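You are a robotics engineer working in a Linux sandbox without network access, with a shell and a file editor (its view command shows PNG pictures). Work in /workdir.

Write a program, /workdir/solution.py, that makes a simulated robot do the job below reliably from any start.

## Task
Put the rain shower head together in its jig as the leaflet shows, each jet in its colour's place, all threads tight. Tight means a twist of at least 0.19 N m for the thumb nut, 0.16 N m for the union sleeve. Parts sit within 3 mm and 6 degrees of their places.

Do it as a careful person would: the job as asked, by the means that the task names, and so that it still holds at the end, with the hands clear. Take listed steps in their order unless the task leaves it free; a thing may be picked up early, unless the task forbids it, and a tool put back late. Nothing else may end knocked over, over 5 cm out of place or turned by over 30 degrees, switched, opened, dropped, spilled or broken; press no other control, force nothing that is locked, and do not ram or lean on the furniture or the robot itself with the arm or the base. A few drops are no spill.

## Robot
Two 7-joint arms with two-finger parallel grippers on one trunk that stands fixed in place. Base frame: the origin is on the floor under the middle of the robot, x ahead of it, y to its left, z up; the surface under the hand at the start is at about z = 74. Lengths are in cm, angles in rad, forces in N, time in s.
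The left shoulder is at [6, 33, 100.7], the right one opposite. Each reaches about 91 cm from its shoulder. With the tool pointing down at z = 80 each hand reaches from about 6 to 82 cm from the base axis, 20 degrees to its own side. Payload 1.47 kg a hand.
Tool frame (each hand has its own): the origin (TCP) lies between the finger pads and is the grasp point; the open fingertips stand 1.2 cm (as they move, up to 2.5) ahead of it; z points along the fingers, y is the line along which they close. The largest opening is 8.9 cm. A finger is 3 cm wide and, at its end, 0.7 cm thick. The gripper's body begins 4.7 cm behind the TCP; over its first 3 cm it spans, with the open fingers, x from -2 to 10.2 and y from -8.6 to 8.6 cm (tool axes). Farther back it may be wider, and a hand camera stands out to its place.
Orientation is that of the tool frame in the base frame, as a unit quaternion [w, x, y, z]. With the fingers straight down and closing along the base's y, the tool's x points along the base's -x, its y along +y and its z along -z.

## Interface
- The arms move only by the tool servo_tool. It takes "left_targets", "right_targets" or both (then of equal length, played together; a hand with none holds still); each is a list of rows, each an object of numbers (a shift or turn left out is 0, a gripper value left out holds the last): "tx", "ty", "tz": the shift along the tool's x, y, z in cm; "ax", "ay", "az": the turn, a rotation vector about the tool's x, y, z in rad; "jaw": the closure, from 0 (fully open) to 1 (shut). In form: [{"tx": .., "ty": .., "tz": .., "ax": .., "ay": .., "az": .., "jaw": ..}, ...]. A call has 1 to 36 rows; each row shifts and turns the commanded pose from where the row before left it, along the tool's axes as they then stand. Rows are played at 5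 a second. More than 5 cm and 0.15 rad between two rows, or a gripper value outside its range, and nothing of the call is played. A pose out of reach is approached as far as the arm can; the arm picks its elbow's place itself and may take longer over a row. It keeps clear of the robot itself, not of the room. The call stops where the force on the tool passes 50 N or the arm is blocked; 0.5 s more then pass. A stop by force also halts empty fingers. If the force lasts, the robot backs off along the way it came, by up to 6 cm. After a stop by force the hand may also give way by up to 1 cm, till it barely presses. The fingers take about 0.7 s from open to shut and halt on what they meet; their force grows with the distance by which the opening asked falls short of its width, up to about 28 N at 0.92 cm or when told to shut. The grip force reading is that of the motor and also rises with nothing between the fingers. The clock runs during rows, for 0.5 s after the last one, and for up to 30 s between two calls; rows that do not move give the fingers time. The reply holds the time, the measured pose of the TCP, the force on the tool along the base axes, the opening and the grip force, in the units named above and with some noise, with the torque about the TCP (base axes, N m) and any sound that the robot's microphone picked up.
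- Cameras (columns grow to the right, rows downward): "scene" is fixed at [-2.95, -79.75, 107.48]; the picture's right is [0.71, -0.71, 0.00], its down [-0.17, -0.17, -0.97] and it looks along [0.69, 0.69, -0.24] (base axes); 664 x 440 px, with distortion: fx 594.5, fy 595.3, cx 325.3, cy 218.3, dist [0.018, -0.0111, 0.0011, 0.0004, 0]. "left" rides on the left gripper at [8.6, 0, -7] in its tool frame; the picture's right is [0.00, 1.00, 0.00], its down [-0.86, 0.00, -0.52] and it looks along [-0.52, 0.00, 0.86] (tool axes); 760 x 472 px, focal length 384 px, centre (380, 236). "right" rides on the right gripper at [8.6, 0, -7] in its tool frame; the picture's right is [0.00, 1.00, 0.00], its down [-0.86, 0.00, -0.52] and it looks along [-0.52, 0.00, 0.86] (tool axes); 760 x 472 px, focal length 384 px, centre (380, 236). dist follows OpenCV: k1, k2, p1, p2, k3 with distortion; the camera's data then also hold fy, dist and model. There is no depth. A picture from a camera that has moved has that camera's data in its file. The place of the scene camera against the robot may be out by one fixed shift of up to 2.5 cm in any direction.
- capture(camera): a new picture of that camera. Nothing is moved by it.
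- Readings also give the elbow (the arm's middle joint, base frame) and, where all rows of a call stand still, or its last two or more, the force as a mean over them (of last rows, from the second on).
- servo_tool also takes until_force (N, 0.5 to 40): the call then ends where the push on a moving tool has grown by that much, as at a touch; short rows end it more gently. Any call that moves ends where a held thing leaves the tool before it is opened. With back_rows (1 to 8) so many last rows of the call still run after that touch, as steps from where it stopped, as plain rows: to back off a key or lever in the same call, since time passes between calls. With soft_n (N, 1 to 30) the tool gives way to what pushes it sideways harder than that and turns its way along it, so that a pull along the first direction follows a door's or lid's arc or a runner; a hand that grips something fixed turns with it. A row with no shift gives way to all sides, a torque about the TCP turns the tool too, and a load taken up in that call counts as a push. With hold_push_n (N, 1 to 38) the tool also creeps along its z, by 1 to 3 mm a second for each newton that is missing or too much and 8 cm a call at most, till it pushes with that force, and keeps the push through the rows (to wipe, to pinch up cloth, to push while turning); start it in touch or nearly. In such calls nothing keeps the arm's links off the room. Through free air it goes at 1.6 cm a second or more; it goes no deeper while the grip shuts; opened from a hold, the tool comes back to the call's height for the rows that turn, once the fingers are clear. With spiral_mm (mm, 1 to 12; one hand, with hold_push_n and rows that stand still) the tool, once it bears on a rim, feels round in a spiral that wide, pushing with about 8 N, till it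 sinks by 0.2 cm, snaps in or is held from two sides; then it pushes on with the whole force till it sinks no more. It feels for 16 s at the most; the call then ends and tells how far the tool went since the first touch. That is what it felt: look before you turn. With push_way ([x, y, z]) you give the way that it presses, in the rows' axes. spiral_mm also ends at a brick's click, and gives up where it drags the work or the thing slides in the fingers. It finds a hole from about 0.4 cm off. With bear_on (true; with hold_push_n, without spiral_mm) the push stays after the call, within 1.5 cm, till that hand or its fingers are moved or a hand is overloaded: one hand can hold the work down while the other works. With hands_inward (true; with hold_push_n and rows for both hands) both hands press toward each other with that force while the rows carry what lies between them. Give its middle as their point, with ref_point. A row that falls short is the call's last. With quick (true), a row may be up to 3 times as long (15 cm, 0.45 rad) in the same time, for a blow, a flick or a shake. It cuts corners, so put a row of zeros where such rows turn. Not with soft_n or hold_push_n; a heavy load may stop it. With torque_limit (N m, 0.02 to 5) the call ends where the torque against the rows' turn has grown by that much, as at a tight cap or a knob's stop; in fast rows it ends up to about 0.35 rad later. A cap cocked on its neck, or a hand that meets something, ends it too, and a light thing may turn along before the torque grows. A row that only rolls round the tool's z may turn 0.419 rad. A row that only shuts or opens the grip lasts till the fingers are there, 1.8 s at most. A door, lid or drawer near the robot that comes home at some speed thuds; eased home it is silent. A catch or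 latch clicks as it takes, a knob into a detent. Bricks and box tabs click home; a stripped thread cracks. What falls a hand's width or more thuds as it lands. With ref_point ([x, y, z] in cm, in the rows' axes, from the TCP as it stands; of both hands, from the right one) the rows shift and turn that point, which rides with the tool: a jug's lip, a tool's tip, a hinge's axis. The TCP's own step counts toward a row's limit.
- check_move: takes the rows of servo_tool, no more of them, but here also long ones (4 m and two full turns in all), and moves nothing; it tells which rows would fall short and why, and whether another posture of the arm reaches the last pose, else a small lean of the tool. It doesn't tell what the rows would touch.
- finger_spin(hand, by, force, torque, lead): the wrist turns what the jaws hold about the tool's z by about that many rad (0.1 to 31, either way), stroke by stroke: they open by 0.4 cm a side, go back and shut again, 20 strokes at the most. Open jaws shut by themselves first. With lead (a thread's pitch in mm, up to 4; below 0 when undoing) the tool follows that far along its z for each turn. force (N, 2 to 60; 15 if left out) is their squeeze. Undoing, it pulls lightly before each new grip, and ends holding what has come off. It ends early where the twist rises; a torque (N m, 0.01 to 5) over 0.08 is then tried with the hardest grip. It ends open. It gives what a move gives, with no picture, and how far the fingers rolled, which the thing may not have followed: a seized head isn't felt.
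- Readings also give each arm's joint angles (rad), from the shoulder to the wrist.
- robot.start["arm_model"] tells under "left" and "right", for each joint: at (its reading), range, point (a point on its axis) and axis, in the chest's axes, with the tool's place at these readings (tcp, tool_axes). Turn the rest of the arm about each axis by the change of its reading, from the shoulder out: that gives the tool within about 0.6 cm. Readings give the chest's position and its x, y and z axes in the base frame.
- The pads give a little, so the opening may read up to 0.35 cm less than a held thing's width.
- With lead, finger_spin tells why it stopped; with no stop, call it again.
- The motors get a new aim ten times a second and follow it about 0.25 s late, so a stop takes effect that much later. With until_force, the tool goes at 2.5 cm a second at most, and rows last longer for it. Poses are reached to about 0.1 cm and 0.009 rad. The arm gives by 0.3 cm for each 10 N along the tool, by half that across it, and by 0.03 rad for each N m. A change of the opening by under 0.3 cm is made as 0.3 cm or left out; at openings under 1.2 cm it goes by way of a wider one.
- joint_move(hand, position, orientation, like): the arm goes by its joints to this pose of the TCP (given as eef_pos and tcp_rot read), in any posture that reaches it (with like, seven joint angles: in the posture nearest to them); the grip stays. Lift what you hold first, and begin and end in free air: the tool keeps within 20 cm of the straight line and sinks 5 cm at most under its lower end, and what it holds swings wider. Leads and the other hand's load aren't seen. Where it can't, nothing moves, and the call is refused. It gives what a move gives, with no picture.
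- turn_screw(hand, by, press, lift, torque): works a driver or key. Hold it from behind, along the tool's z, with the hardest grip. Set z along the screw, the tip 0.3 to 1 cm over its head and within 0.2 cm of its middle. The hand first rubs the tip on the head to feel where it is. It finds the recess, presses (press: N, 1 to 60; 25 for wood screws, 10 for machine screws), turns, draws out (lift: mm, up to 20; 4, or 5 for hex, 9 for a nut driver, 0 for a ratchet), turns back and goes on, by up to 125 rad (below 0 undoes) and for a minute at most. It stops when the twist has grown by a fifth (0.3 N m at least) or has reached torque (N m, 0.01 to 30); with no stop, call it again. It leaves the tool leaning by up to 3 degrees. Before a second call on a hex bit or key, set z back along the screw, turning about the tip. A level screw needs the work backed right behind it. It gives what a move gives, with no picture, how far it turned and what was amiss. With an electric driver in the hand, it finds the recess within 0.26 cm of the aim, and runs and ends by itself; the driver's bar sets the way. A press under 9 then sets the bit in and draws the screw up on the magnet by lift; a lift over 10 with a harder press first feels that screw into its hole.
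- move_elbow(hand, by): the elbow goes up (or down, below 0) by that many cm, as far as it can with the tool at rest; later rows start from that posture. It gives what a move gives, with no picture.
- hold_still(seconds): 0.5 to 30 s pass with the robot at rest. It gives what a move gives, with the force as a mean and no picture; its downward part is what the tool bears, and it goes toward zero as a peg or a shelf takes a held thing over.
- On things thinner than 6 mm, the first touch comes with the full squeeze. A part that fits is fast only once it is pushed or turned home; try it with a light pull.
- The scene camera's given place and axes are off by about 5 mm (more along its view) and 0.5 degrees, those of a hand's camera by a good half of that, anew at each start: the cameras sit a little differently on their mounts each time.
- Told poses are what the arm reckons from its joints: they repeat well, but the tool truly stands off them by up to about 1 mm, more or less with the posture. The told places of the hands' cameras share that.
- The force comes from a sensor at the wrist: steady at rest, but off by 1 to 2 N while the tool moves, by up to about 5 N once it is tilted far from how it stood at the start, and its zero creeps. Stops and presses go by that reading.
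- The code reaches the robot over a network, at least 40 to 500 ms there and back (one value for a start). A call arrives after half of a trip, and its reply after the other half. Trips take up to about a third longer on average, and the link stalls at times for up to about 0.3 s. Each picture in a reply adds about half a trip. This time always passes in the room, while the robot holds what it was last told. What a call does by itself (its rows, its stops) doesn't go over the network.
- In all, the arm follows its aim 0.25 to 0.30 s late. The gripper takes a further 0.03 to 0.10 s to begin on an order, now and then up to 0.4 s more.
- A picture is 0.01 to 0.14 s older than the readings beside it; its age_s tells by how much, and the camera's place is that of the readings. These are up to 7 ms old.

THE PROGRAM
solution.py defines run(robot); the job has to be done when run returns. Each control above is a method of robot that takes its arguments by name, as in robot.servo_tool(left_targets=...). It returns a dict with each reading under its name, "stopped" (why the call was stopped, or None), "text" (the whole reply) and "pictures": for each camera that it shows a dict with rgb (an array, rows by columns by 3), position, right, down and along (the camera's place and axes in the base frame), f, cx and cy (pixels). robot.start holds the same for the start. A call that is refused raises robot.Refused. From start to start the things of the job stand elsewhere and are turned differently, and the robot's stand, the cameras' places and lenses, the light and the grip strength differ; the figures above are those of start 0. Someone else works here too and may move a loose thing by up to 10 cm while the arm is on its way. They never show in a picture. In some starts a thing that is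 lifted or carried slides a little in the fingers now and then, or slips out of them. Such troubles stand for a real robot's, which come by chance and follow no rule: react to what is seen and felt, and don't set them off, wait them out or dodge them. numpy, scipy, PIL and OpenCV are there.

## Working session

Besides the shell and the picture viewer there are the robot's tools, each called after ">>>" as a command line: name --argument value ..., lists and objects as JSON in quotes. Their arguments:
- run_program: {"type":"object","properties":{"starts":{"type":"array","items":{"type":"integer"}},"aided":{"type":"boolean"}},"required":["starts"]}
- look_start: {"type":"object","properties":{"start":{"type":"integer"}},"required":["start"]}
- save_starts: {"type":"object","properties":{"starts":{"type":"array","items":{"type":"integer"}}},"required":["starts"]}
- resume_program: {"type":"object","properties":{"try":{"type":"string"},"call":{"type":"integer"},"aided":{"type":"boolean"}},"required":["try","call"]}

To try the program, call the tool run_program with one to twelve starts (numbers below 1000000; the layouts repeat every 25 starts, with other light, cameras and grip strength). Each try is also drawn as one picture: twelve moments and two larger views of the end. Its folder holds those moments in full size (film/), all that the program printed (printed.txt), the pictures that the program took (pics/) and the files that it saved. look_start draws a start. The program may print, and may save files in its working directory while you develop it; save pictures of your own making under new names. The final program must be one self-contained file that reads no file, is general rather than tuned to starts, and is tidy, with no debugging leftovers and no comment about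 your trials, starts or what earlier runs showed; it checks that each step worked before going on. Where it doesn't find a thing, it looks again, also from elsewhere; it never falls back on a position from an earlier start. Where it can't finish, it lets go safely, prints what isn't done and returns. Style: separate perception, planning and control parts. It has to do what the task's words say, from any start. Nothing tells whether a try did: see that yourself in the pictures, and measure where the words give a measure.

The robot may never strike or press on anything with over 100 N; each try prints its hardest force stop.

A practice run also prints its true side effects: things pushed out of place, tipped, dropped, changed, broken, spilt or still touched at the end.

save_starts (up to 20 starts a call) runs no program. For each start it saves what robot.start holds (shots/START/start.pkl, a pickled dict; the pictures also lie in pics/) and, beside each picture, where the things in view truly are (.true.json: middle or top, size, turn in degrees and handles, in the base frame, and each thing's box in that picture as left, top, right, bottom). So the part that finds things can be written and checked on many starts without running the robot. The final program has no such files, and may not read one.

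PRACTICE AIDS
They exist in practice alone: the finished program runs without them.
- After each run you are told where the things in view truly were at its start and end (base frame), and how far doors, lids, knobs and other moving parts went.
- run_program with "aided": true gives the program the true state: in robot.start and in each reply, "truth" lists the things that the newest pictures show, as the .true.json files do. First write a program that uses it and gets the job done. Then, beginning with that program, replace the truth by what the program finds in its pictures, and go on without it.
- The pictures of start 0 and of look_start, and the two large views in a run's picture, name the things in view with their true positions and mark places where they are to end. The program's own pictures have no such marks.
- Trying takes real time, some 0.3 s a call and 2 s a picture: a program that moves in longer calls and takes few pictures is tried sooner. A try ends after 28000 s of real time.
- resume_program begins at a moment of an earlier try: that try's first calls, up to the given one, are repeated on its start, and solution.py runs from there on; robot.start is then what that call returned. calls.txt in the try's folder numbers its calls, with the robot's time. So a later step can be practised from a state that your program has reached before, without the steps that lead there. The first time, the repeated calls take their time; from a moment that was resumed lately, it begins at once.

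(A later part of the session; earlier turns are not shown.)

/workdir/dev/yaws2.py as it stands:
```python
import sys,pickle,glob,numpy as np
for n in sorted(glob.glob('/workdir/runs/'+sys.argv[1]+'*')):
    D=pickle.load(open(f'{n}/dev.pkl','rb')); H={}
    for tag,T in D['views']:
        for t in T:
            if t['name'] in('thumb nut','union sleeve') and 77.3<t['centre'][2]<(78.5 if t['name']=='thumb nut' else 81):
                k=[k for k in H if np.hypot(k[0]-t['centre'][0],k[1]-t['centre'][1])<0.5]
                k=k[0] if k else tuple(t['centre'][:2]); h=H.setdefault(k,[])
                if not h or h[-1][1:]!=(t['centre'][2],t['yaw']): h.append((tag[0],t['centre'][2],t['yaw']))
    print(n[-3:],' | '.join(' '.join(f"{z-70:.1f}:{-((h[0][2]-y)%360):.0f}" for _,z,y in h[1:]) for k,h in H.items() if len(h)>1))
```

```bash
cd /workdir && cat src/5_control.py
```

```text
# =============================================================================
# Control
# =============================================================================

MAX_ROWS = 36
EASY_POSTURE = [0.0, 0.3, 0.0, 1.7, 0.0, 1.0, 0.0]


class Trouble(Exception):
    """A step didn't go as planned; it may be tried again."""


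class OutOfReach(Trouble):
    """The arm, in the posture that it has, didn't get to its aim."""


def jaw(opening):
    return {"jaw": float(np.clip(1 - opening / MAX_OPENING, 0, 1))}


def row(start, goal):
    step = start.inverse() @ goal
    values = np.r_[step.p, Rotation.from_matrix(step.R).as_rotvec()].round(5)
    return {key: float(value) for key, value in zip(("tx", "ty", "tz", "ax", "ay", "az"), values) if value}


def eased(rows_at_full_speed):
    """The share of a way that is done after each row, with a gentle start and end."""
    for count in itertools.count(1):
        speeds = np.minimum(np.minimum(np.arange(1, count + 1) / 2, np.arange(count, 0, -1) / 3), 1)
        if speeds.sum() >= rows_at_full_speed:
            return np.cumsum(speeds) / speeds.sum()


class Arm:
    """One arm with its gripper and camera. Its poses are in the frame that both arms share."""

    def __init__(self, robot, side):
        self.robot, self.side = robot, side
        self.sign = 1 if side == "left" else -1
        self.shoulder = np.add(robot.start["chest position"], robot.start["arm_model"][side]["point"][0])
        self.rest = Pose([59, 56 * self.sign, TABLE_Z + 16], hand_rotation(20 * DEG * self.sign, 0))
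        self.camera = Camera()
        self.reading_offset = np.zeros(3)
        self.held = None        # the part between the fingers, with its pose in the tool frame
        self.read(robot.start)
        self.aim = self.pose    # where the rows played so far should have brought the tool

    def read(self, reply):
        w, x, y, z = reply[f"{self.side}_tcp_rot"]
        self.pose = Pose(reply[f"{self.side}_eef_pos"] + self.reading_offset, Rotation.from_quat([x, y, z, w]).as_matrix())
        self.force, self.torque, self.joints = (np.array(reply[f"{self.side}_{name}"])
                                                for name in ("ft_force", "torque", "joint angles"))
        self.opening = reply[f"{self.side}_gripper_width"]

    @property
    def yaw(self):
        return hand_angles(self.pose, self.shoulder)[0]

    @property
    def resting(self):
        return flat_distance(self.pose.p, self.rest.p) < 3 and self.pose.p[2] > self.rest.p[2] - 1

    @property
    def wound_up(self):
        """Whether the joints have drifted so far that the arm no longer has its full reach."""
        return bool((abs(self.joints[:5:2]) > [2.1, 2.1, 1.75]).any())

    def is_down_at(self, goal):
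        return self.pose.p[2] - goal.p[2] < 0.25

    def play(self, steps, opening=None, **options):
        """Plays the steps, each a tool pose or an opening of the fingers; opening is taken on
        the way. Tells whether one of the options ended them early."""
        rows = []
        for step in steps:
            if isinstance(step, Pose):
                rows.append(row(self.aim, step))
                self.aim = step
            else:
                rows.append(jaw(step))
        if opening is not None:
            rows[len(rows) // 2].update(jaw(opening))
        stopped = None
        while rows and not stopped:
            reply = self.robot.servo_tool(**{f"{self.side}_targets": rows[:MAX_ROWS]}, **options)
            self.read(reply)
            rows, stopped = rows[MAX_ROWS:], reply["stopped"]
        if stopped or "out of reach" in reply["text"]:
            self.aim = self.pose
        if stopped and "left the tool" in stopped:
            self.held = None
            raise Trouble(f"it slipped out of the {self.side} hand")
        if stopped and not options:
            raise Trouble(f"the {self.side} arm {stopped}")
        return bool(stopped)

    def go(self, *goals, speed=FREE_SPEED, **options):
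        """Moves through the goals. Tells whether one of the options ended the move early."""
        poses = [self.aim]
        for goal in goals:
            swing = np.linalg.norm(hand_angles(goal, self.shoulder) - hand_angles(poses[-1], self.shoulder))
            length = max(np.linalg.norm(goal.p - poses[-1].p) / speed, swing / TURN_SPEED)
            if length > 0.02 or goal is goals[-1]:
                poses += between(poses[-1], goal, self.shoulder, eased(length))
        ended_early = self.play(poses[1:], **options)
        if not ended_early and np.linalg.norm(self.pose.p - goals[-1].p) > 1.5:
            self.aim = self.pose
            raise OutOfReach(f"the {self.side} arm fell short of its aim")
        return ended_early

    def trim(self):
        """In free air: takes in part of what the tool stands off its aim. The rest is chance."""
        self.aim = between(self.aim, self.pose, self.shoulder, [0.6])[0]

    def align(self, goal):
        """Moves to goal, in free air, as exactly as the arm can."""
        for _ in range(4):
            self.go(goal, speed=1.5)
            self.trim()
            if flat_distance(self.pose.p, goal.p) < 0.07 and abs(self.pose.p[2] - goal.p[2]) < 0.12:
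                break

    def look(self, wait=True):
        """Takes a picture, by default once the arm has come to rest in free air."""
        if wait:
            self.play([self.aim])
            self.trim()
        view = View(self.robot.capture(camera=self.side)["pictures"][self.side], self.camera, self.opening)
        shift = view.tool.p - self.pose.p
        self.reading_offset += shift
        self.pose, self.aim = view.tool, self.aim.shifted(shift)
        return view

    def face_forward(self):
        """From the start: goes to rest, rolling the camera round the way that the wrist's range allows."""
        start, yaw = self.aim, self.aim.yaw
        yaw += 2 * np.pi * round((self.joints[-1] - yaw) / (2 * np.pi))
        self.play([Pose(start.p + ramp(share, 0, np.array([0.8, 0.8, 1])) * (self.rest.p - start.p),
                        turn(share * (self.rest.yaw - yaw) * UP) @ start.R) for share in eased(28)], 0)

    def unwind(self):
        """At its rest: takes an easy posture again, if it can, where joints have drifted toward their ends."""
        if abs(self.joints[::2]).max() > 1.6:
            x, y, z, w = Rotation.from_matrix(self.rest.R).as_quat()
            with suppress(self.robot.Refused):
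                self.read(self.robot.joint_move(hand=self.side, position=self.rest.raised(3).p.tolist(),
                                                orientation=[float(v) for v in (w, x, y, z)], like=EASY_POSTURE))
            self.aim = self.pose

    def push(self, force, **options):
        """Bears down with this force."""
        self.play([self.aim] * 5, hold_push_n=force, push_way=(-self.pose.R[2]).tolist(), **options)
        self.aim = self.pose

    def grip(self, width, squeeze=None):
        """Shuts the fingers on something this wide, by squeeze more than that or else with
        full force. Tells whether they met it."""
        self.play([width + 0.45, width - squeeze if squeeze else 0])
        return self.grips(width)

    def grips(self, width):
        return max(0.15, width - 0.5) < self.opening < width + 0.35

    def open(self, opening):
        self.held = None
        self.play([opening])
        self.aim = self.pose

    def twist(self, axis_point):
        """The torque on the tool about the upright line through axis_point."""
        return self.torque[2] + np.cross(self.pose.p - axis_point, self.force)[2] / 100
```

```bash
cd /workdir && head -c 29000 src/6_job.py
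```

```text
# =============================================================================
# The job
# =============================================================================

ATTEMPTS = 24               # for each seat; every new grip counts
MOST_TURNING = 70           # rad; no thread is longer
MOST_ROUNDS = 6             # of pulling a thread tight
TORQUE_MARGIN = 0.03        # over the torque from which a thread is tight
BACK_TWIST = 0.14           # that a tight thread withstands
BEAR_DOWN = 0.35            # the hand sinks so far on what it turns: a nut that is pressed down runs more smoothly
WRENCH_STEP = 0.03
SURVEY_HEIGHT = TABLE_Z + 27
SURVEYS = [[(47, 17), (70, 17), (72, 44), (49, 44)],        # x, and y to each arm's own side
           [(42, 33), (60, 52), (78, 30), (58, 30), (52, 4)]]


class Job:
    def __init__(self, robot):
        self.robot = robot
        self.arms = [Arm(robot, "right"), Arm(robot, "left")]
        self.seats = leaflet_steps()
        self.scene = None
        self.last_place = None      # of the part that was handled last

    @property
    def to_do(self):
        return [seat for seat in self.seats if not seat.done]

    def run(self):
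        self.get_bearings()
        while self.to_do:
            seat = min((seat for seat in self.to_do if seat.shape is self.to_do[0].shape), key=lambda seat: seat.rounds)
            if seat.attempts == ATTEMPTS:
                raise Trouble(f"gave up on the {seat.shape.name}")
            seat.attempts += 1
            self.scene.variety = 0.5 * max(0, seat.attempts - 4)
            try:
                if not seat.part:
                    self.bring(seat)
                if seat.part and seat.thread:
                    self.tighten(seat)
            except (Trouble, self.robot.Refused) as trouble:
                print(f"{seat.shape.name}: {trouble}")
                self.let_go()
            if seat.done:
                self.scene.tried.clear()
                print(f"{seat.shape.name}: fitted")

    def bring(self, seat):
        """Makes one move with a part for the seat: straight into it, or else to where it is easier to take."""
        if self.scene.missing(seat.shape):
            self.search(seat)
        if self.accept(seat):
            return
        thing, move, planner = self.choose(seat)
        self.scene.tried.append(move.pick)
        if planner is plan_nudge:
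            self.nudge(thing, move)
        elif planner is plan_regrip:
            self.pick(thing, move)
            self.put_down(move)
        else:
            if seat.attempts > 1 or seat.shape not in KIT:
                self.inspect(move.arm, seat)
            self.pick(thing, move)
            goal = self.lay_seal(move, seat) if seat.shape is SEAL else self.insert(move, seat)
            move.arm.open(move.width + RELEASE_MARGIN)
            move.arm.go(move.arm.pose.raised(4 if seat.shape in KIT else 9), speed=1.5)
            self.confirm(seat.shape, goal, [move.arm.look()])
        self.accept(seat)

    def choose(self, seat):
        """A loose part for the seat, a move for it, and the planner that made the move."""
        scene = self.scene
        things = sorted((thing for thing in scene.loose if thing.shape is seat.shape),
                        key=lambda thing: (not scene.on_jig(thing.middle), thing.upright, -thing.middle[1]))
        for thing in things:
            planners = [plan_regrip, plan_nudge]
            if not scene.on_jig(thing.middle):
                planners.insert(0, plan_fitting)
            elif seat.shape is SEAL and seat.holds(scene, thing, slack=5) and seat.attempts % 5:
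                planners.reverse()
            for planner in planners:
                move = planner(scene, self.arms, thing, seat)
                if move:
                    return thing, move, planner
        scene.loose = [thing for thing in scene.loose if thing not in things]
        raise Trouble("there is no way to grip it" if things else "it is nowhere in sight")

    def accept(self, seat):
        """Counts a loose part that sits in the seat as fitted. Tells whether the seat is filled."""
        for thing in self.scene.loose:
            if seat.holds(self.scene, thing):
                self.scene.loose.remove(thing)
                self.scene.built.append(thing)
                seat.part = thing
                break
        return seat.part is not None

    def vacate(self, seat):
        self.scene.built.remove(seat.part)
        seat.part = None

    # ---- getting about ----

    def travel(self, arm, goal, opening=None):
        """Brings the arm to goal over whatever stands between, with the other arm out of the way."""
        for other in self.arms:
            if other is not arm and not other.resting:
                self.retire(other)
        with suppress(OutOfReach):
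            if arm.held or not arm.wound_up:
                self.follow_route(arm, goal, opening)
            if arm.held or not arm.wound_up:
                return
        self.retire(arm)
        self.follow_route(arm, goal, opening)

    def retire(self, arm):
        with suppress(OutOfReach):
            self.follow_route(arm, arm.rest)
        arm.unwind()

    def follow_route(self, arm, goal, opening=None):
        way = [goal]
        if self.scene:
            balls = [hand_balls(arm.opening), part_balls(arm.held) if arm.held else hand_balls(opening or 0)]
            way = Room(self.scene).route(arm.shoulder, arm.pose, goal, np.vstack(balls))
        if way is None:
            raise Trouble(f"the {arm.side} arm has no clear way")
        arm.go(*way, speed=CARRY_SPEED if arm.held else FREE_SPEED, opening=opening)

    def let_go(self):
        """Empties the hands, onto the table if there is a way, and brings them to rest."""
        for arm in self.arms:
            for _ in range(3):
                move = plan_put_down(self.scene, arm) if arm.held else None
                if move:
                    self.scene.variety += 1.5
                    with suppress(Trouble, self.robot.Refused):
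                        self.put_down(move)
        for arm in self.arms:
            if arm.held:
                with suppress(Trouble, self.robot.Refused):
                    arm.go(arm.pose.raised(TABLE_Z + 2.5 - arm.pose.p[2]), speed=0.4, until_force=3)
            if arm.held or not arm.resting:
                self.last_place = arm.pose.p
                with suppress(Trouble, self.robot.Refused):
                    arm.open(arm.opening + RELEASE_MARGIN)
                    arm.go(arm.pose.raised(LOOK_HEIGHT))
                with suppress(Trouble, self.robot.Refused):
                    self.retire(arm)

    # ---- looking ----

    def survey(self, places):
        views = []
        for arm in self.arms:
            for x, y in places:
                self.travel(arm, Pose([x, y * arm.sign, SURVEY_HEIGHT], hand_rotation(0, 30 * DEG)), 0)
                views.append(arm.look(wait=False))
        return views

    def look_round(self, point, height, count, arms=None):
        """Views of the point from up to count sides, by the nearest of the arms that gets there."""
        views = []
        for arm in sorted(arms or self.arms, key=lambda arm: flat_distance(arm.shoulder, point)):
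            for pose in viewpoints(self.scene, arm, point, height, count - len(views)):
                with suppress(Trouble):
                    self.travel(arm, pose, 0)
                    views.append(arm.look())
            if len(views) == count:
                break
        return views

    def get_bearings(self):
        """Finds the jig, the leaflet and the parts, and calibrates the cameras on the face plate."""
        views = [View(self.robot.start["pictures"][arm.side], arm.camera, arm.opening) for arm in self.arms]
        for arm in self.arms:
            arm.face_forward()
            arm.unwind()
        for places in SURVEYS:
            views += self.survey(places)
            plate, leaflet = find_flat(face_plate(), views, TABLE_Z + PLATE_LEVEL), find_leaflet(views)
            if plate.score > 0.2 and leaflet:
                break
        else:
            raise Trouble("the jig and its leaflet are not in sight")
        plate = plate.pose.raised(TABLE_Z + PLATE_LEVEL - plate.pose.p[2])
        self.scene, self.last_place = Scene(views, plate, leaflet), plate.p
        for arm in self.arms[::-1]:
            close = self.look_round(plate.p, 12, 4, [arm])
            far = [view for view in views if view.camera is arm.camera and view.sees(plate(HOLES)).all()]
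            own = calibrate(arm.camera, close + far, plate) if close else plate
            if match(face_plate(), own, close)[0] < LIKELY:
                raise Trouble(f"the {arm.side} camera doesn't make out the face plate")
            arm.camera.offset = plate.p - own.p
            self.scene.plate = Pose(plate.p, own.R)
        self.scene.take_stock(views)
        for shape in (SEAL, COVER, *KIT):
            for _ in range(self.scene.missing(shape)):
                self.examine(self.scene.leads(shape, views)[:3])
        self.scene.note_clutter(views)

    def search(self, seat):
        """Looks for a missing part: round the place where it was, in its seat, then all over the table."""
        def leads():
            yield from self.scene.leads(seat.shape, self.look_round(xyz(*self.last_place[:2], TABLE_Z), 16, 3))[:3]
            yield Thing(seat.shape, seat.pose(self.scene))
            for places in SURVEYS:
                yield from self.scene.leads(seat.shape, self.survey(places))[:3]
        self.examine(leads())

    def examine(self, guesses):
        """Looks at one guess after the other from several sides till it is sure of a part,
        and lists the likeliest as loose."""
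        found = []
        for guess in guesses:
            self.scene.loose.append(guess)
            try:
                views = self.look_round(guess.middle, 7 if guess.shape in KIT else 11, 3)
            finally:
                self.scene.loose.remove(guess)
            found += self.scene.identify(guess, views) if views else []
            if found and best(found).score > SURE:
                break
        if found:
            self.scene.loose.append(best(found))

    def confirm(self, shape, goal, views):
        """Lists the part that should be at goal, after a closer look if the views leave a doubt."""
        self.last_place, thing = goal.p, find_seated(shape, goal, views) if views else None
        if thing:
            self.scene.loose.append(thing)
        else:
            self.examine([Thing(shape, goal)])

    def inspect(self, arm, seat):
        """Checks that the parts that lie open and unfastened in the shower head are still in their seats."""
        earlier = self.seats[:self.seats.index(seat)][::-1]
        exposed = list(itertools.takewhile(lambda other: not other.thread and other.shape is not COVER, earlier))
        if not exposed:
            return
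        views = self.look_round(self.scene.plate(seat.foot * UP), 11, 1, [arm])
        if seat.shape in ON_PLATE:
            self.locate(seat, views)
        for other in exposed if seat.shape in ON_PLATE else exposed[:1]:
            goal = other.pose(self.scene) if seat.shape in ON_PLATE else other.part.pose
            self.vacate(other)
            self.confirm(other.shape, goal, views)
            if not self.accept(other):
                raise Trouble(f"the {other.shape.name} has left its seat")

    def locate(self, seat, views):
        """Where the seat is now: the face plate has some play in the jig."""
        scene, goal = self.scene, seat.pose(self.scene)
        if views and seat.shape in ON_PLATE:
            filled = [i for i, hole in enumerate(scene.plate(HOLES))
                      if any(flat_distance(hole, thing.middle) < 1 for thing in scene.built if thing.shape in KIT)]
            seen = settle(face_plate(filled), scene.plate, views, 0.4, [1, 1, 0.03, 0, 0, 0.03])
            if seen.score > 0.25:
                scene.plate = seen.pose.raised(scene.plate.p[2] - seen.pose.p[2])
                return seat.pose(scene)
        elif views:
            mark = {NUT: STUD_END, LIMITER: SPIGOT, BALL_JOINT: LIMITER}.get(seat.shape, PIPE_END)
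            seen = settle(mark, goal.raised(seat.entry - mark.height), views, 0.5, [1, 1, 0.01, 0, 0, 0])
            if seen.score > 0.25:
                return Pose([*seen.pose.p[:2], goal.p[2]], goal.R)
        raise Trouble("its seat can't be made out")

    # ---- handling ----

    def pick(self, thing, move):
        """Looks at the thing from close by and grips it."""
        arm, shape = move.arm, thing.shape
        self.travel(arm, move.pick.raised(LOOK_HEIGHT), move.width + GRIP_MARGIN)
        seen = settle(shape, thing.pose, [arm.look()], 0.8)
        self.scene.loose.remove(thing)
        if seen.score < min(LIKELY, 0.6 * thing.score):
            raise Trouble("it is no longer where it was")
        pick = move.pick.shifted(seen.middle - thing.middle)
        if shape not in KIT or 35 * DEG < thing.pose.tilt < 145 * DEG:
            pick = seen.pose @ thing.pose.inverse() @ move.pick
        if arm.go(pick.raised(0.7), speed=0.5, until_force=5):
            raise Trouble("the fingers meet something")
        arm.trim()
        if arm.go(pick, speed=0.4, until_force=5):
            arm.go(arm.pose.raised(0.1))
        if arm.pose.p[2] > pick.p[2] + 0.4 or not arm.grip(move.width, 0.75 if shape in JET_FOR_HOLE else None):
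            raise Trouble("the fingers don't get hold of it")
        view = arm.look(wait=False)
        held = as_held(seen, view.tool).pose
        held.p[1] = as_held(seen, pick).pose.p[1]
        axes = turn(view.tool.yaw * UP)
        seen = settle(shape, view.tool @ held, [view], 0.15, [0.15, 0.1, 0.02, 0.01, 0.02, 0.05], axes)
        arm.held = Thing(shape, view.tool.inverse() @ seen.pose, seen.score)

    @staticmethod
    def check_hold(arm, width, view):
        """Makes sure that the part still lies in the fingers as it was gripped."""
        if not arm.grips(width):
            arm.held = arm.held if arm.opening > max(0.15, width - 0.65) else None
            raise Trouble("it has slipped")
        if arm.held.shape is BALL_JOINT and arm.held.pose.tilt < 135 * DEG:
            arm.held.pose = find_sagged(arm.held, view).pose
        seen = find_held(arm.held, view)
        if np.linalg.norm(seen.middle - arm.held.middle) > 0.13 or seen.score < 0.45 * arm.held.score:
            raise Trouble("it has slid in the fingers")
        if seen.shape in KIT:
            view.hide(view.tool(part_balls(seen)[:, :3]), 3)

    def put_down(self, move):
        arm, held = move.arm, move.arm.held
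        self.travel(arm, move.place.raised(1.5))
        for _ in range(3):
            if arm.pose.p[2] > move.place.p[2] + 0.15:
                arm.go(move.place.raised(-0.3), speed=0.15, until_force=2.5)
        left = Thing(held.shape, arm.pose @ held.pose)
        arm.open(move.width + GRIP_MARGIN)
        arm.go(arm.pose.raised(LOOK_HEIGHT), speed=1.5)
        self.last_place = left.middle
        self.examine([left])

    def nudge(self, thing, move):
        arm = move.arm
        self.travel(arm, move.pick.raised(3), 0)
        if arm.go(move.pick, speed=0.4, until_force=5):
            raise Trouble("the fingers meet something")
        self.scene.loose.remove(thing)
        arm.go(move.place, speed=0.15, until_force=3.5)
        pushed = max(0, flat_distance(arm.pose.p, move.pick.p) - 1.5) * unit(move.place.p - move.pick.p)
        arm.go(move.pick, move.pick.raised(LOOK_HEIGHT), speed=1.0)
        self.last_place = thing.middle
        self.examine([Thing(thing.shape, thing.pose.shifted(pushed))])

    def insert(self, move, seat):
        """Lowers the held part into its seat. Returns where that is."""
        arm, shape, goal = move.arm, seat.shape, seat.pose(self.scene)
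        hover = move.place.raised(seat.entry + 2.5)
        if shape in KIT:
            hover = sighting(hover, goal.p + seat.entry * UP, 0.05)
        hover = Room(self.scene).lift_clear(hover, np.vstack([hand_balls(arm.opening), part_balls(arm.held)]))
        for attempt in range(3):
            self.travel(arm, hover)
            view = arm.look()
            self.check_hold(arm, move.width, view)
            if shape in KIT:
                goal = self.locate(seat, [view])
            home = aligned(arm.held, move.place, goal)
            arm.go(home.raised(arm.pose.p[2] - home.p[2]), home.raised(seat.entry + 0.7), speed=1.5)
            if self.lower(arm, home, seat.entry) or (attempt and self.feel_round(arm, home)):
                arm.push(4 if seat.thread else 8, soft_n=1.5)
                return goal
        raise Trouble("it doesn't go in")

    @staticmethod
    def lower(arm, home, height):
        """Lowers the tool gently to home from just over this height. Tells whether it got there."""
        arm.align(home.raised(height + 0.35))
        arm.go(home.raised(height + 0.2), home.raised(-0.4), speed=0.15, until_force=3)
        if not arm.is_down_at(home):
            arm.push(4, soft_n=1)
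        return arm.is_down_at(home)

    def feel_round(self, arm, home):
        """Seeks the way in for a part that bears on a rim. Tells whether it was found."""
        for way in heading(YAWS[::4]):
            height = arm.pose.p[2] - home.p[2]
            arm.go(arm.pose.raised(0.4))
            if self.lower(arm, home.shifted(0.13 * way), height):
                return True
        arm.push(8, spiral_mm=3)
        return arm.is_down_at(home)

    def lay_seal(self, move, seat):
        """Lays the held seal frame round the studs. Returns where its seat is."""
        arm, goal = move.arm, seat.pose(self.scene)
        self.travel(arm, move.place.raised(seat.entry + 3))
        self.check_hold(arm, move.width, arm.look())
        home = aligned(arm.held, move.place, goal)
        over, behind, hooked, level = hook_poses(arm.held, home)
        arm.align(over)
        if arm.go(behind, speed=0.4, until_force=4) or arm.go(hooked, speed=0.4, until_force=10):
            arm.go(behind.raised(arm.pose.p[2] - behind.p[2]), over, speed=1.0)
            raise Trouble("it catches on a stud")
        arm.go(level, speed=0.3, until_force=15)
        arm.go(home.raised(-0.3), speed=0.15, until_force=5)
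        return goal

    # ---- threads ----

    def tighten(self, seat):
        """Runs the thread down and pulls it tight. A nut may snag on the cover till the others draw
        that down, so like threads count as tight only after a round in which none of them was loose."""
        thing, thread = seat.part, seat.thread
        level = seat.pose(self.scene).p[2] - thread.length
        home = Thing(thing.shape, Pose([*thing.middle[:2], level]))
        stroke = plan_stroke(self.scene, self.arms, home)
        if not stroke:
            raise Trouble("there is no room to turn it")
        arm, width, views = stroke.arm, thing.shape.hold.width, []
        for yaw in (max(stroke.last, stroke.first - 130 * DEG), stroke.first):
            self.travel(arm, stroke.pose(home, yaw).raised(4.5), width + RELEASE_MARGIN)
            views.append(arm.look())
        thing.pose = best(settle(thing.shape, home.pose.raised(rise), views, 0.5, [1, 1, 0.3, 0, 0, 0])
                          for rise in (0, thread.length)).pose
        home.pose = Pose([*thing.middle[:2], level])
        if arm.go(stroke.pose(home, stroke.first), speed=0.5, until_force=5):
            raise Trouble("the fingers don't get round it")
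        rise = 0 if seat.rounds else min(thing.pose.p[2] - level, thread.length)
        was_fast = seat.rounds and self.is_fast(stroke, home)
        turned, tight = self.run_down(stroke, home, thread.torque, thread.angle(rise))
        if tight and turned > thread.angle(rise - 0.3):
            thing.pose, seat.tight = home.pose, True
            seat.rounds += 1
            for other in self.seats:
                if (turned or not was_fast) and other.shape is seat.shape and other.rounds < MOST_ROUNDS:
                    other.tight = False
            arm.go(arm.aim.raised(4), speed=1.5)
            return
        if rise > 0.3 and self.take_off(stroke, home, turned + 3 if tight else 0):
            self.vacate(seat)
            arm.held = as_held(thing, stroke.pose(home, stroke.first))
        raise Trouble("its thread binds" if tight else "it doesn't come tight")

    def run_down(self, stroke, thing, torque, due):
        """Turns the thing in a light grip, stroke by stroke, till it bears the torque, as it should
        from the angle due on. Returns how far that was, and whether it does."""
        arm, width = stroke.arm, thing.shape.hold.width
        arc = stroke.arc(thing, stroke.first, stroke.last)
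        turned, stopped = 0, False
        while turned < MOST_TURNING:
            if stopped or turned >= due:
                further, tight = self.wrench(stroke, thing, torque, 14 if turned >= 0.85 * due else 3)
                turned += further
                if tight:
                    return turned, True
                arm.play(stroke.arc(thing, arm.yaw, stroke.first))
            arm.trim()
            stopped = arm.play([arc[0], width - 0.6, *(pose.raised(-BEAR_DOWN) for pose in arc)], torque_limit=0.1)
            turned += max(stroke.first - arm.yaw, 0.5)
            arm.play([width + RELEASE_MARGIN, *stroke.arc(thing, arm.yaw, stroke.first)])
        return turned, False

    @staticmethod
    def wrench(stroke, thing, torque, patience):
        """Turns the thing on in a hard grip, little by little. Returns how far it ran freely, and whether
        it bore the torque. The pads twist a knurled part hardest as they ride off a flat, and hardly at all
        just before the next: so it stops as they do, or else after as many slack steps as patience allows."""
        arm, axis, width = stroke.arm, thing.pose.p, thing.shape.hold.width
        arm.trim()
        zero = arm.twist(axis)
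        arm.grip(width)
        arm.play([arm.aim.raised(-BEAR_DOWN)])
        borne, snug, enough, idle = [], arm.opening, torque + 4 * TORQUE_MARGIN, Counter()
        while patience and arm.grips(width) and arm.yaw > max(stroke.last - 0.15, stroke.first - 1.5):
            arm.play([arm.aim.turned(-WRENCH_STEP * UP, axis)])
            borne.append(arm.twist(axis) - zero)
            idle[arm.opening] += abs(borne[-1]) < 0.06
            if borne[-1] < 0.1:
                borne, snug, enough = [], arm.opening, torque + TORQUE_MARGIN
                patience -= 1
            elif max(borne[:-1], default=0) > enough and (arm.opening > snug + 0.02 or borne[-1] < 0.6 * max(borne)):
                break
        arm.open(width + RELEASE_MARGIN)
        free_steps = sum(count for count in idle.values() if count > 4)
        return free_steps * WRENCH_STEP, max(borne, default=0) + zero - arm.twist(axis) > torque + TORQUE_MARGIN

    @staticmethod
    def is_fast(stroke, thing):
        """Whether the thing withstands a light twist backward, as one that has only snagged doesn't."""
        arm, axis, width = stroke.arm, thing.pose.p, thing.shape.hold.width
        arm.play(stroke.arc(thing, arm.yaw, stroke.first - 0.5))
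        arm.trim()
        zero, fast = arm.twist(axis), False
        arm.grip(width)
        for _ in range(32):
            arm.play([arm.aim.turned(0.02 * UP, axis)])
            fast = zero - arm.twist(axis) > BACK_TWIST
            if fast:
                break
        arm.open(width + RELEASE_MARGIN)
        arm.play(stroke.arc(thing, arm.yaw, stroke.first))
        return fast

    @staticmethod
    def take_off(stroke, thing, angle):
        """Turns the thing back by angle and pulls at it lightly. Tells whether it came off."""
        arm, width = stroke.arm, thing.shape.hold.width
        arc = stroke.arc(thing, stroke.first, stroke.last)
        arm.play(stroke.arc(thing, arm.yaw, stroke.first))
        for _ in range(int(np.ceil(angle / (stroke.first - stroke.last)))):
            arm.play([width + RELEASE_MARGIN, *arc])
            arm.trim()
            arm.play([0, *arc[::-1]])
        return arm.grip(width) and not arm.go(arm.aim.raised(1.5), speed=0.15, until_force=3)


def run(robot):
    job = Job(robot)
    try:
        job.run()
    except (Trouble, robot.Refused) as trouble:
        print(f"Stopped: {trouble}. Not done: {', '.join(seat.shape.name for seat in job.to_do)}.")
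    job.let_go()
```

>>> run_program --starts '[208,211,141,107,206,213,214,215,217,218]' --aided true

```text
start 208: the program ran to its end; ended at 2124 s after 1263 calls; force stops 0; side effects: none; picture: runs/029_start208/film.png
truly, at the start (base frame, cm): rain jet middle [70.1, 22.4, 75.0], turned -77.0 degrees; mist jet middle [49.8, 38.1, 75.0], turned 0.0 degrees; rain jet middle [47.4, -1.1, 75.0], turned 157.0 degrees; mist jet middle [45.0, -9.6, 75.0], turned -144.0 degrees; massage jet middle [52.9, 16.0, 75.0], turned -53.0 degrees; mist jet middle [51.1, 10.2, 75.0], turned 125.0 degrees; rain jet middle [58.1, 36.4, 75.0], turned -36.0 degrees; mist jet middle [78.1, 15.4, 75.0], turned -146.0 degrees; rain jet middle [53.0, -11.6, 75.0], turned 36.0 degrees; seal frame middle [64.6, -24.9, 74.8], turned -73.0 degrees; back cover middle [75.2, 35.5, 75.9], turned -95.0 degrees; flow limiter middle [48.3, -26.4, 74.8], turned -109.0 degrees; ball joint middle [44.2, -42.6, 76.3], turned -172.0 degrees; inlet filter middle [47.0, -21.1, 75.0], turned -176.0 degrees; thumb nut middle [43.5, -38.3, 74.8], turned -121.0 degrees; thumb nut middle [45.2, 10.3, 74.8], turned 111.0 degrees
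truly, at the end (base frame, cm): back cover middle [66.7, 2.0, 77.4], turned -90.0 degrees; ball joint middle [66.7, 2.1, 82.0], turned -127.0 degrees; inlet filter middle [66.8, 2.1, 84.2], turned -176.0 degrees; thumb nut middle [73.0, -4.4, 77.6], turned 128.0 degrees; thumb nut middle [60.5, 8.3, 77.6], turned -63.0 degrees; thumb nut middle [73.1, 8.2, 77.6], turned 131.0 degrees; thumb nut middle [60.4, -4.3, 77.6], turned 31.0 degrees; union sleeve middle [66.7, 2.0, 80.3], turned 109.0 degrees; fittings block middle [65.8, -39.0, 74.8], turned -90.0 degrees
left 0 real 4241

start 211: the program ran to its end; ended at 1943 s after 941 calls; force stops 0; side effects: none; picture: runs/029_start211/film.png
truly, at the start (base frame, cm): rain jet middle [46.6, 35.0, 75.0], turned 170.0 degrees; mist jet middle [52.2, 40.3, 75.0], turned 25.0 degrees; rain jet middle [47.0, -15.9, 75.0], turned -110.0 degrees; mist jet middle [47.4, 20.1, 75.0], turned -85.0 degrees; massage jet middle [55.4, 12.3, 75.0], turned 57.0 degrees; mist jet middle [78.7, 4.6, 75.0], turned 133.0 degrees; rain jet middle [62.7, 17.8, 75.0], turned -55.0 degrees; mist jet middle [56.2, 22.2, 75.0], turned -151.0 degrees; rain jet middle [47.5, -27.9, 75.0], turned 108.0 degrees; seal frame middle [62.6, -31.4, 74.8], turned 88.0 degrees; back cover middle [78.2, 34.5, 75.9], turned -136.0 degrees; flow limiter middle [80.7, -16.7, 74.8], turned 9.0 degrees; ball joint middle [42.3, -27.0, 76.3], turned -91.0 degrees; inlet filter middle [44.7, -39.2, 75.0], turned 45.0 degrees; thumb nut middle [80.4, -11.9, 74.8], turned -32.0 degrees; thumb nut middle [49.0, -7.4, 74.8], turned -150.0 degrees
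truly, at the end (base frame, cm): back cover middle [66.7, -3.0, 77.4], turned 179.0 degrees; ball joint middle [66.8, -2.9, 82.0], turned -76.0 degrees; inlet filter middle [66.8, -2.9, 84.2], turned 92.0 degrees; thumb nut middle [60.4, -9.2, 77.6], turned 120.0 degrees; thumb nut middle [60.5, 3.4, 77.6], turned 19.0 degrees; thumb nut middle [73.1, 3.3, 77.6], turned 24.0 degrees; thumb nut middle [73.0, -9.3, 77.6], turned -45.0 degrees; union sleeve middle [66.7, -3.0, 80.3], turned 34.0 degrees; fittings block middle [65.8, -44.0, 74.8], turned -90.0 degrees
left 0 real 3721

start 141: the program ran to its end; ended at 2306 s after 1385 calls; force stops 0; side effects: none; picture: runs/029_start141/film.png
truly, at the start (base frame, cm): rain jet middle [51.2, 0.7, 75.0], turned 94.0 degrees; mist jet middle [60.5, 21.2, 75.0], turned -17.0 degrees; rain jet middle [50.7, -26.9, 75.0], turned 27.0 degrees; mist jet middle [54.5, 35.3, 75.0], turned -1.0 degrees; massage jet middle [57.6, -4.1, 75.0], turned 105.0 degrees; mist jet middle [51.3, 28.4, 75.0], turned -55.0 degrees; rain jet middle [73.4, 40.0, 75.0], turned 128.0 degrees; mist jet middle [73.5, 33.1, 75.0], turned 157.0 degrees; rain jet middle [60.4, 13.0, 75.0], turned -94.0 degrees; seal frame middle [72.3, -32.4, 74.8], turned 1.0 degrees; back cover middle [76.0, 17.3, 75.9], turned -113.0 degrees; flow limiter middle [57.0, -45.6, 74.8], turned 136.0 degrees; ball joint middle [59.8, -31.3, 76.3], turned 3.0 degrees; inlet filter middle [76.0, -62.5, 75.0], turned 142.0 degrees; thumb nut middle [56.3, -20.5, 74.8], turned 14.0 degrees; thumb nut middle [82.4, -20.9, 74.8], turned 2.0 degrees
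truly, at the end (base frame, cm): back cover middle [71.7, -8.0, 77.4], turned -90.0 degrees; ball joint middle [71.8, -8.0, 82.0], turned 18.0 degrees; inlet filter middle [71.9, -8.0, 84.2], turned -159.0 degrees; thumb nut middle [78.0, -1.8, 77.6], turned -158.0 degrees; thumb nut middle [65.4, -1.8, 77.6], turned -154.0 degrees; thumb nut middle [65.4, -14.4, 77.6], turned 166.0 degrees; thumb nut middle [78.0, -14.4, 77.6], turned -105.0 degrees; union sleeve middle [71.7, -8.0, 80.3], turned 179.0 degrees; fittings block middle [71.0, -48.9, 74.8], turned -90.0 degrees
left 0 real 4866

start 107: the program ran to its end; ended at 1963 s after 1088 calls; force stops 0; side effects: none; picture: runs/029_start107/film.png
truly, at the start (base frame, cm): rain jet middle [45.2, 27.0, 75.0], turned -144.0 degrees; mist jet middle [51.6, 40.8, 75.0], turned 87.0 degrees; rain jet middle [49.5, -27.8, 75.0], turned -142.0 degrees; mist jet middle [43.6, 39.6, 75.0], turned -12.0 degrees; massage jet middle [50.1, 5.0, 75.0], turned 22.0 degrees; mist jet middle [38.2, 40.1, 75.0], turned 158.0 degrees; rain jet middle [45.5, 34.4, 75.0], turned 93.0 degrees; mist jet middle [43.8, 10.8, 75.0], turned -86.0 degrees; rain jet middle [56.2, 18.1, 75.0], turned 103.0 degrees; seal frame middle [62.6, -18.1, 74.8], turned 16.0 degrees; back cover middle [65.4, 39.3, 75.9], turned -171.0 degrees; flow limiter middle [47.6, -7.3, 74.8], turned 24.0 degrees; ball joint middle [55.9, -5.2, 76.3], turned -30.0 degrees; inlet filter middle [44.1, -23.2, 75.0], turned 139.0 degrees; thumb nut middle [43.9, 20.5, 74.8], turned 3.0 degrees; thumb nut middle [44.1, -38.9, 74.8], turned 26.0 degrees
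truly, at the end (base frame, cm): back cover middle [61.7, 7.0, 77.5], turned -180.0 degrees; ball joint middle [61.7, 6.9, 82.0], turned -30.0 degrees; inlet filter middle [61.8, 7.0, 84.3], turned 153.0 degrees; thumb nut middle [68.0, 13.3, 77.6], turned 141.0 degrees; thumb nut middle [68.0, 0.7, 77.6], turned -123.0 degrees; thumb nut middle [55.4, 13.3, 77.6], turned -4.0 degrees; thumb nut middle [55.4, 0.7, 77.6], turned 128.0 degrees; union sleeve middle [61.7, 7.0, 80.3], turned -139.0 degrees; fittings block middle [60.8, -34.0, 74.8], turned -90.0 degrees
left 0 real 3772

start 206: the program ran to its end; ended at 2493 s after 1719 calls; force stops 0; side effects: none; picture: runs/029_start206/film.png
truly, at the start (base frame, cm): rain jet middle [53.5, 29.8, 75.0], turned 147.0 degrees; mist jet middle [63.5, 35.5, 75.0], turned -23.0 degrees; rain jet middle [59.7, 24.1, 75.0], turned -68.0 degrees; mist jet middle [53.9, -12.3, 75.0], turned -38.0 degrees; massage jet middle [68.7, 24.5, 75.0], turned 78.0 degrees; mist jet middle [59.7, 30.0, 75.0], turned 20.0 degrees; rain jet middle [60.0, 51.9, 75.0], turned -151.0 degrees; mist jet middle [66.3, 49.2, 75.0], turned -129.0 degrees; rain jet middle [56.3, 14.8, 75.0], turned 84.0 degrees; seal frame middle [70.6, -15.4, 74.8], turned -115.0 degrees; back cover middle [79.4, 41.2, 75.9], turned 8.0 degrees; flow limiter middle [56.3, -30.1, 74.8], turned -47.0 degrees; ball joint middle [83.7, -7.3, 76.3], turned 11.0 degrees; inlet filter middle [85.0, -12.7, 75.0], turned 46.0 degrees; thumb nut middle [54.4, 8.3, 74.8], turned 85.0 degrees; thumb nut middle [55.0, 2.4, 74.8], turned -44.0 degrees
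truly, at the end (base frame, cm): back cover middle [71.6, 7.0, 77.4], turned 0.0 degrees; ball joint middle [71.8, 7.1, 82.0], turned 26.0 degrees; inlet filter middle [71.7, 7.1, 84.2], turned 30.0 degrees; thumb nut middle [78.0, 13.4, 77.6], turned -92.0 degrees; thumb nut middle [65.4, 13.4, 77.6], turned 131.0 degrees; thumb nut middle [65.4, 0.8, 77.6], turned 38.0 degrees; thumb nut middle [78.0, 0.8, 77.6], turned 169.0 degrees; union sleeve middle [71.6, 7.0, 80.3], turned -43.0 degrees; fittings block middle [70.8, -34.0, 74.8], turned -90.0 degrees
left 0 real 5484

start 213: the program ran to its end; ended at 2534 s after 1457 calls; force stops 0; side effects: none; picture: runs/029_start213/film.png
truly, at the start (base frame, cm): rain jet middle [55.7, 7.4, 75.0], turned -12.0 degrees; mist jet middle [60.7, 32.3, 75.0], turned 107.0 degrees; rain jet middle [52.5, 15.1, 75.0], turned -79.0 degrees; mist jet middle [52.0, 26.8, 75.0], turned 67.0 degrees; massage jet middle [55.6, 54.4, 75.0], turned -57.0 degrees; mist jet middle [60.3, -16.8, 75.0], turned -53.0 degrees; rain jet middle [64.7, 24.5, 75.0], turned 27.0 degrees; mist jet middle [59.9, 37.8, 75.0], turned -85.0 degrees; rain jet middle [57.4, -24.2, 75.0], turned 173.0 degrees; seal frame middle [74.2, -19.5, 74.8], turned -64.0 degrees; back cover middle [79.0, 50.3, 75.9], turned 47.0 degrees; flow limiter middle [54.4, -31.4, 74.8], turned 61.0 degrees; ball joint middle [50.7, -36.1, 76.3], turned -148.0 degrees; inlet filter middle [80.1, -6.8, 75.0], turned 4.0 degrees; thumb nut middle [53.2, -14.0, 74.8], turned 89.0 degrees; thumb nut middle [60.8, -6.0, 74.8], turned 102.0 degrees
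truly, at the end (base frame, cm): back cover middle [71.7, 6.9, 77.4], turned 0.0 degrees; ball joint middle [71.7, 7.0, 82.0], turned -117.0 degrees; inlet filter middle [71.8, 7.1, 84.2], turned -12.0 degrees; thumb nut middle [65.4, 0.7, 77.6], turned -93.0 degrees; thumb nut middle [65.4, 13.3, 77.6], turned -49.0 degrees; thumb nut middle [78.0, 0.7, 77.6], turned 70.0 degrees; thumb nut middle [78.0, 13.3, 77.6], turned 176.0 degrees; union sleeve middle [71.7, 6.9, 80.3], turned 92.0 degrees; fittings block middle [70.8, -34.0, 74.8], turned -90.0 degrees
left 0 real 5028

start 214: the program ran to its end; ended at 1954 s after 1211 calls; force stops 0; side effects: none; picture: runs/029_start214/film.png
truly, at the start (base frame, cm): rain jet middle [56.4, 26.3, 75.0], turned -45.0 degrees; mist jet middle [67.7, 40.2, 75.0], turned 95.0 degrees; rain jet middle [48.5, -1.9, 75.0], turned -44.0 degrees; mist jet middle [47.6, 18.1, 75.0], turned -106.0 degrees; massage jet middle [44.5, 41.2, 75.0], turned 100.0 degrees; mist jet middle [50.8, -15.7, 75.0], turned 155.0 degrees; rain jet middle [43.9, 10.4, 75.0], turned -32.0 degrees; mist jet middle [46.0, -7.9, 75.0], turned 165.0 degrees; rain jet middle [47.5, -24.2, 75.0], turned 159.0 degrees; seal frame middle [82.9, -26.4, 74.8], turned -46.0 degrees; back cover middle [70.1, 24.4, 75.9], turned -107.0 degrees; flow limiter middle [54.2, -41.0, 74.8], turned 126.0 degrees; ball joint middle [63.5, -45.8, 76.3], turned 108.0 degrees; inlet filter middle [70.4, -57.0, 75.0], turned 77.0 degrees; thumb nut middle [48.8, 4.4, 74.8], turned -121.0 degrees; thumb nut middle [55.9, -23.3, 74.8], turned 55.0 degrees
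truly, at the end (base frame, cm): back cover middle [66.7, -3.1, 77.4], turned -89.0 degrees; ball joint middle [66.7, -3.1, 82.0], turned 153.0 degrees; inlet filter middle [66.7, -3.1, 84.2], turned 122.0 degrees; thumb nut middle [73.0, 3.3, 77.6], turned 50.0 degrees; thumb nut middle [60.4, 3.3, 77.6], turned -122.0 degrees; thumb nut middle [60.4, -9.3, 77.6], turned 13.0 degrees; thumb nut middle [73.0, -9.3, 77.6], turned 119.0 degrees; union sleeve middle [66.7, -3.1, 80.3], turned 135.0 degrees; fittings block middle [72.0, -44.9, 74.8], turned -108.0 degrees
left 0 real 4263

start 215: the program ran to its end; ended at 2039 s after 1094 calls; force stops 0; side effects: none; picture: runs/029_start215/film.png
truly, at the start (base frame, cm): rain jet middle [58.0, 19.7, 75.0], turned 158.0 degrees; mist jet middle [49.1, 21.9, 75.0], turned 75.0 degrees; rain jet middle [52.7, -10.2, 75.0], turned -146.0 degrees; mist jet middle [46.6, 0.8, 75.0], turned 112.0 degrees; massage jet middle [49.3, 27.8, 75.0], turned -40.0 degrees; mist jet middle [59.5, -12.2, 75.0], turned 144.0 degrees; rain jet middle [74.9, 19.5, 75.0], turned 54.0 degrees; mist jet middle [52.4, 6.4, 75.0], turned -151.0 degrees; rain jet middle [68.2, 21.2, 75.0], turned -88.0 degrees; seal frame middle [67.7, -25.9, 74.8], turned -91.0 degrees; back cover middle [73.1, 35.5, 75.9], turned -112.0 degrees; flow limiter middle [69.6, -15.0, 74.8], turned 64.0 degrees; ball joint middle [42.0, -34.6, 76.3], turned -33.0 degrees; inlet filter middle [48.4, -37.1, 75.0], turned 147.0 degrees; thumb nut middle [55.7, -1.1, 74.8], turned 86.0 degrees; thumb nut middle [51.5, -26.3, 74.8], turned 106.0 degrees
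truly, at the end (base frame, cm): back cover middle [66.7, 2.0, 77.4], turned 180.0 degrees; ball joint middle [66.7, 2.0, 82.0], turned -3.0 degrees; inlet filter middle [66.8, 2.0, 84.2], turned 179.0 degrees; thumb nut middle [73.1, 8.2, 77.6], turned -121.0 degrees; thumb nut middle [60.5, 8.3, 77.6], turned -78.0 degrees; thumb nut middle [60.4, -4.3, 77.6], turned -134.0 degrees; thumb nut middle [73.0, -4.4, 77.6], turned -47.0 degrees; union sleeve middle [66.7, 2.0, 80.3], turned -152.0 degrees; fittings block middle [65.8, -39.0, 74.8], turned -90.0 degrees
left 0 real 4152

start 217: the program ran to its end; ended at 2212 s after 1102 calls; force stops 0; side effects: none; picture: runs/029_start217/film.png
truly, at the start (base frame, cm): rain jet middle [64.1, 17.1, 75.0], turned -163.0 degrees; mist jet middle [54.2, 41.8, 75.0], turned 174.0 degrees; rain jet middle [85.8, -14.5, 75.0], turned -107.0 degrees; mist jet middle [53.8, 17.2, 75.0], turned 89.0 degrees; massage jet middle [54.7, 7.9, 75.0], turned -98.0 degrees; mist jet middle [49.5, 5.7, 75.0], turned -177.0 degrees; rain jet middle [60.9, 26.9, 75.0], turned -66.0 degrees; mist jet middle [60.9, 33.0, 75.0], turned 61.0 degrees; rain jet middle [56.7, 0.5, 75.0], turned -126.0 degrees; seal frame middle [75.2, -29.6, 74.8], turned -91.0 degrees; back cover middle [76.3, 22.7, 75.9], turned -2.0 degrees; flow limiter middle [55.6, -9.3, 74.8], turned 22.0 degrees; ball joint middle [60.0, -49.1, 76.3], turned 28.0 degrees; inlet filter middle [51.3, -28.0, 75.0], turned -130.0 degrees; thumb nut middle [79.5, -16.4, 74.8], turned 149.0 degrees; thumb nut middle [59.4, -17.5, 74.8], turned 115.0 degrees
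truly, at the end (base frame, cm): back cover middle [71.7, -3.1, 77.4], turned 0.0 degrees; flow limiter middle [71.8, -3.0, 79.3], turned 22.0 degrees; ball joint middle [71.8, -3.0, 82.0], turned 73.0 degrees; inlet filter middle [71.9, -3.0, 84.2], turned -100.0 degrees; thumb nut middle [78.0, 3.2, 77.6], turned -26.0 degrees; thumb nut middle [65.4, 3.2, 77.6], turned -47.0 degrees; thumb nut middle [65.4, -9.4, 77.6], turned -46.0 degrees; thumb nut middle [78.0, -9.4, 77.6], turned -17.0 degrees; union sleeve middle [71.7, -3.1, 80.3], turned 122.0 degrees; fittings block middle [70.8, -44.0, 74.8], turned -90.0 degrees
left 0 real 4400

start 218: the program ran to its end; ended at 2748 s after 1552 calls; force stops 0; side effects: none; picture: runs/029_start218/film.png
truly, at the start (base frame, cm): rain jet middle [60.9, 47.3, 75.0], turned 73.0 degrees; mist jet middle [57.8, 15.2, 75.0], turned 124.0 degrees; rain jet middle [50.9, 20.9, 75.0], turned -24.0 degrees; mist jet middle [50.8, 11.9, 75.0], turned -164.0 degrees; massage jet middle [50.8, 35.4, 75.0], turned -82.0 degrees; mist jet middle [70.5, 21.9, 75.0], turned 8.0 degrees; rain jet middle [55.1, 49.5, 75.0], turned -34.0 degrees; mist jet middle [59.8, 30.2, 75.0], turned 23.0 degrees; rain jet middle [63.4, 24.2, 75.0], turned 111.0 degrees; seal frame middle [76.7, -20.2, 74.8], turned -81.0 degrees; back cover middle [77.2, 44.1, 75.9], turned -46.0 degrees; flow limiter middle [53.8, -36.6, 74.8], turned 33.0 degrees; ball joint middle [72.1, -39.5, 76.3], turned 12.0 degrees; inlet filter middle [61.2, -22.5, 75.0], turned 67.0 degrees; thumb nut middle [86.2, 0.7, 74.8], turned 41.0 degrees; thumb nut middle [57.9, -7.1, 74.8], turned 59.0 degrees
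truly, at the end (base frame, cm): back cover middle [71.6, 7.0, 77.4], turned -90.0 degrees; ball joint middle [71.8, 7.1, 82.0], turned 43.0 degrees; inlet filter middle [71.7, 7.1, 84.2], turned 98.0 degrees; thumb nut middle [78.0, 13.4, 77.6], turned -111.0 degrees; thumb nut middle [65.4, 13.4, 77.6], turned -95.0 degrees; thumb nut middle [65.4, 0.8, 77.6], turned -94.0 degrees; thumb nut middle [78.0, 0.8, 77.6], turned -65.0 degrees; union sleeve middle [71.6, 7.0, 80.3], turned 158.0 degrees; fittings block middle [70.8, -34.0, 74.8], turned -90.0 degrees
left 0 real 5484
```

```bash
cd /workdir && python3 dev/ev.py 029 | cut -c1-220 | head -120; python3 dev/yaws2.py 029
```

```text
== 107 19 fitted oor2 #77 mist slid (k1 z5.0 t0 .94) nudge l [0 0>0 0] (k2 z5.7 t0 .93) T43[.38] T42[.34] T46[.44] T42[.43] T0.[ok .29] T0.[ok .40] T0.[ok .39] T0.[ok .36] #880 lim moved (k4 z4.8 t0 .86) #947 slv SLIP ri
== 141 19 fitted oor1 #145 mist moved (k2 z4.9 t1 .68) #254 seal SLIP right (k4 z4.7 t0 .96) T43[.26] T42[.29] T44[.32] #747 nut SLIP right (k6 z5.3 t130 .55) (k7 none) (k9 z5.3 t130 .57) rg r [-4 42>0 57] #815 nut SLIP 
== 206 21 fitted oor1 #158 mist slid (k1 z5.1 t0 .76) nudge l [0 0>0 0] (k2 z5.8 t1 .89) T40[.27] T46[.42] T39[.35] T28[.24] T0.[ok .39] T0.[ok .38] T5.[LOOSE .36] T0.[ok .29] T0.[ok .41] T0.[ok .37] T0.[ok .41] T19[.27]
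== 208 19 fitted oor1 #255 cov SLIP left (k2 z4.6 t0 .89) #292 cov NOHOLD (k4 z4.6 t0 .90) T41[.33] T45[.39] T46[.32] #770 nut it doesn't go in (k5 z4.7 t1 .92) T44[.34] T0.[ok .38] T0.[ok .35] T0.[ok .32] T0.[ok .33] T1
== 211 19 fitted oor1 #262 cov slid (k1 z4.6 t0 .87) T42[.32] T42[.34] T43[.36] T42[.30] T0.[ok .37] T0.[ok .33] T0.[ok .40] T0.[ok .36] T21[.53] T0.[ok .50]
== 213 19 fitted oor3 #114 mist SLIP left (k2 z5.0 t1 .94) T41[.38] T43[.37] #524 nut slid (k3 z4.8 t1 .91) T42[.33] T46[.41] T0.[ok .40] T0.[ok .39] T0.[ok .39] T0.[ok .37] #1191 slv SLIP left (k5 z5.8 t0 .79) #1230 slv
== 214 21 fitted oor1 nudge r [0 0>0 0] (k1 z5.7 t0 .91) T43[.32] T44[.35] T41[.38] T42[.31] T0.[ok .35] T0.[ok .42] T5.[LOOSE .40] T0.[ok .28] T0.[ok .36] T0.[ok .34] T0.[ok .33] T19[.41] T0.[ok .51]
== 215 20 fitted oor1 #128 massage moved (k2 z5.0 t0 .93) T42[.33] T39[.37] T42[.33] T44[.29] T0.[ok .41] T5.[LOOSE .40] T0.[ok .27] T0.[ok .37] T0.[ok .38] T0.[ok .37] T19[.50] T0.[ok .56]
== 217 19 fitted oor1 #91 rain NOHOLD (k2 z5.1 t0 .89) T45[.31] T45[.39] T44[.35] T43[.36] T0.[ok .30] T0.[ok .29] T0.[ok .35] T0.[ok .28] T19[.43] T0.[ok .37]
== 218 22 fitted oor1 rg l [-15 54>-30 54] (k1 z4.7 t1 .87) T43[.36] T44[.35] T43[.31] T41[.32] T0.[ok .43] T0.[ok .34] T0.[ok .33] T1.[ok .28] T0.[ok .36] T0.[ok .31] T0.[ok .36] T0.[ok .23] T19[.34] T0.[ok .47]
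107 7.6:-183 7.6:-182 7.6:-183 7.6:-182 7.6:-183 | 7.6:-194
141 7.6:-183 7.6:-187 | 7.6:-184 7.6:-185 7.6:-184 7.6:-186 7.6:-185
206 7.6:-183 7.6:-189 7.6:-190 | 7.6:-189 7.6:-191 7.6:-193 7.6:-192
208 7.6:-190 7.6:-189 7.6:-190 | 7.6:-189
211 7.6:-188 7.6:-190 7.6:-191 | 7.6:-190 7.6:-193 7.6:-194
213 7.6:-190 7.6:-191 7.6:-190 7.6:-192 | 7.6:-187 7.6:-191
214 7.6:-188 7.6:-189 | 7.6:-189 7.6:-191 7.6:-192
215 7.6:-185 7.6:-184 7.6:-185 7.6:-189 7.6:-190 | 7.6:-39 7.6:-190 7.6:-191
217 7.6:-186 7.6:-185 7.6:-189 | 7.6:-190 7.6:-189
218 7.6:-189 7.6:-193 7.6:-192 7.6:-194 | 7.6:-188 7.6:-189 7.6:-188 7.6:-191
```

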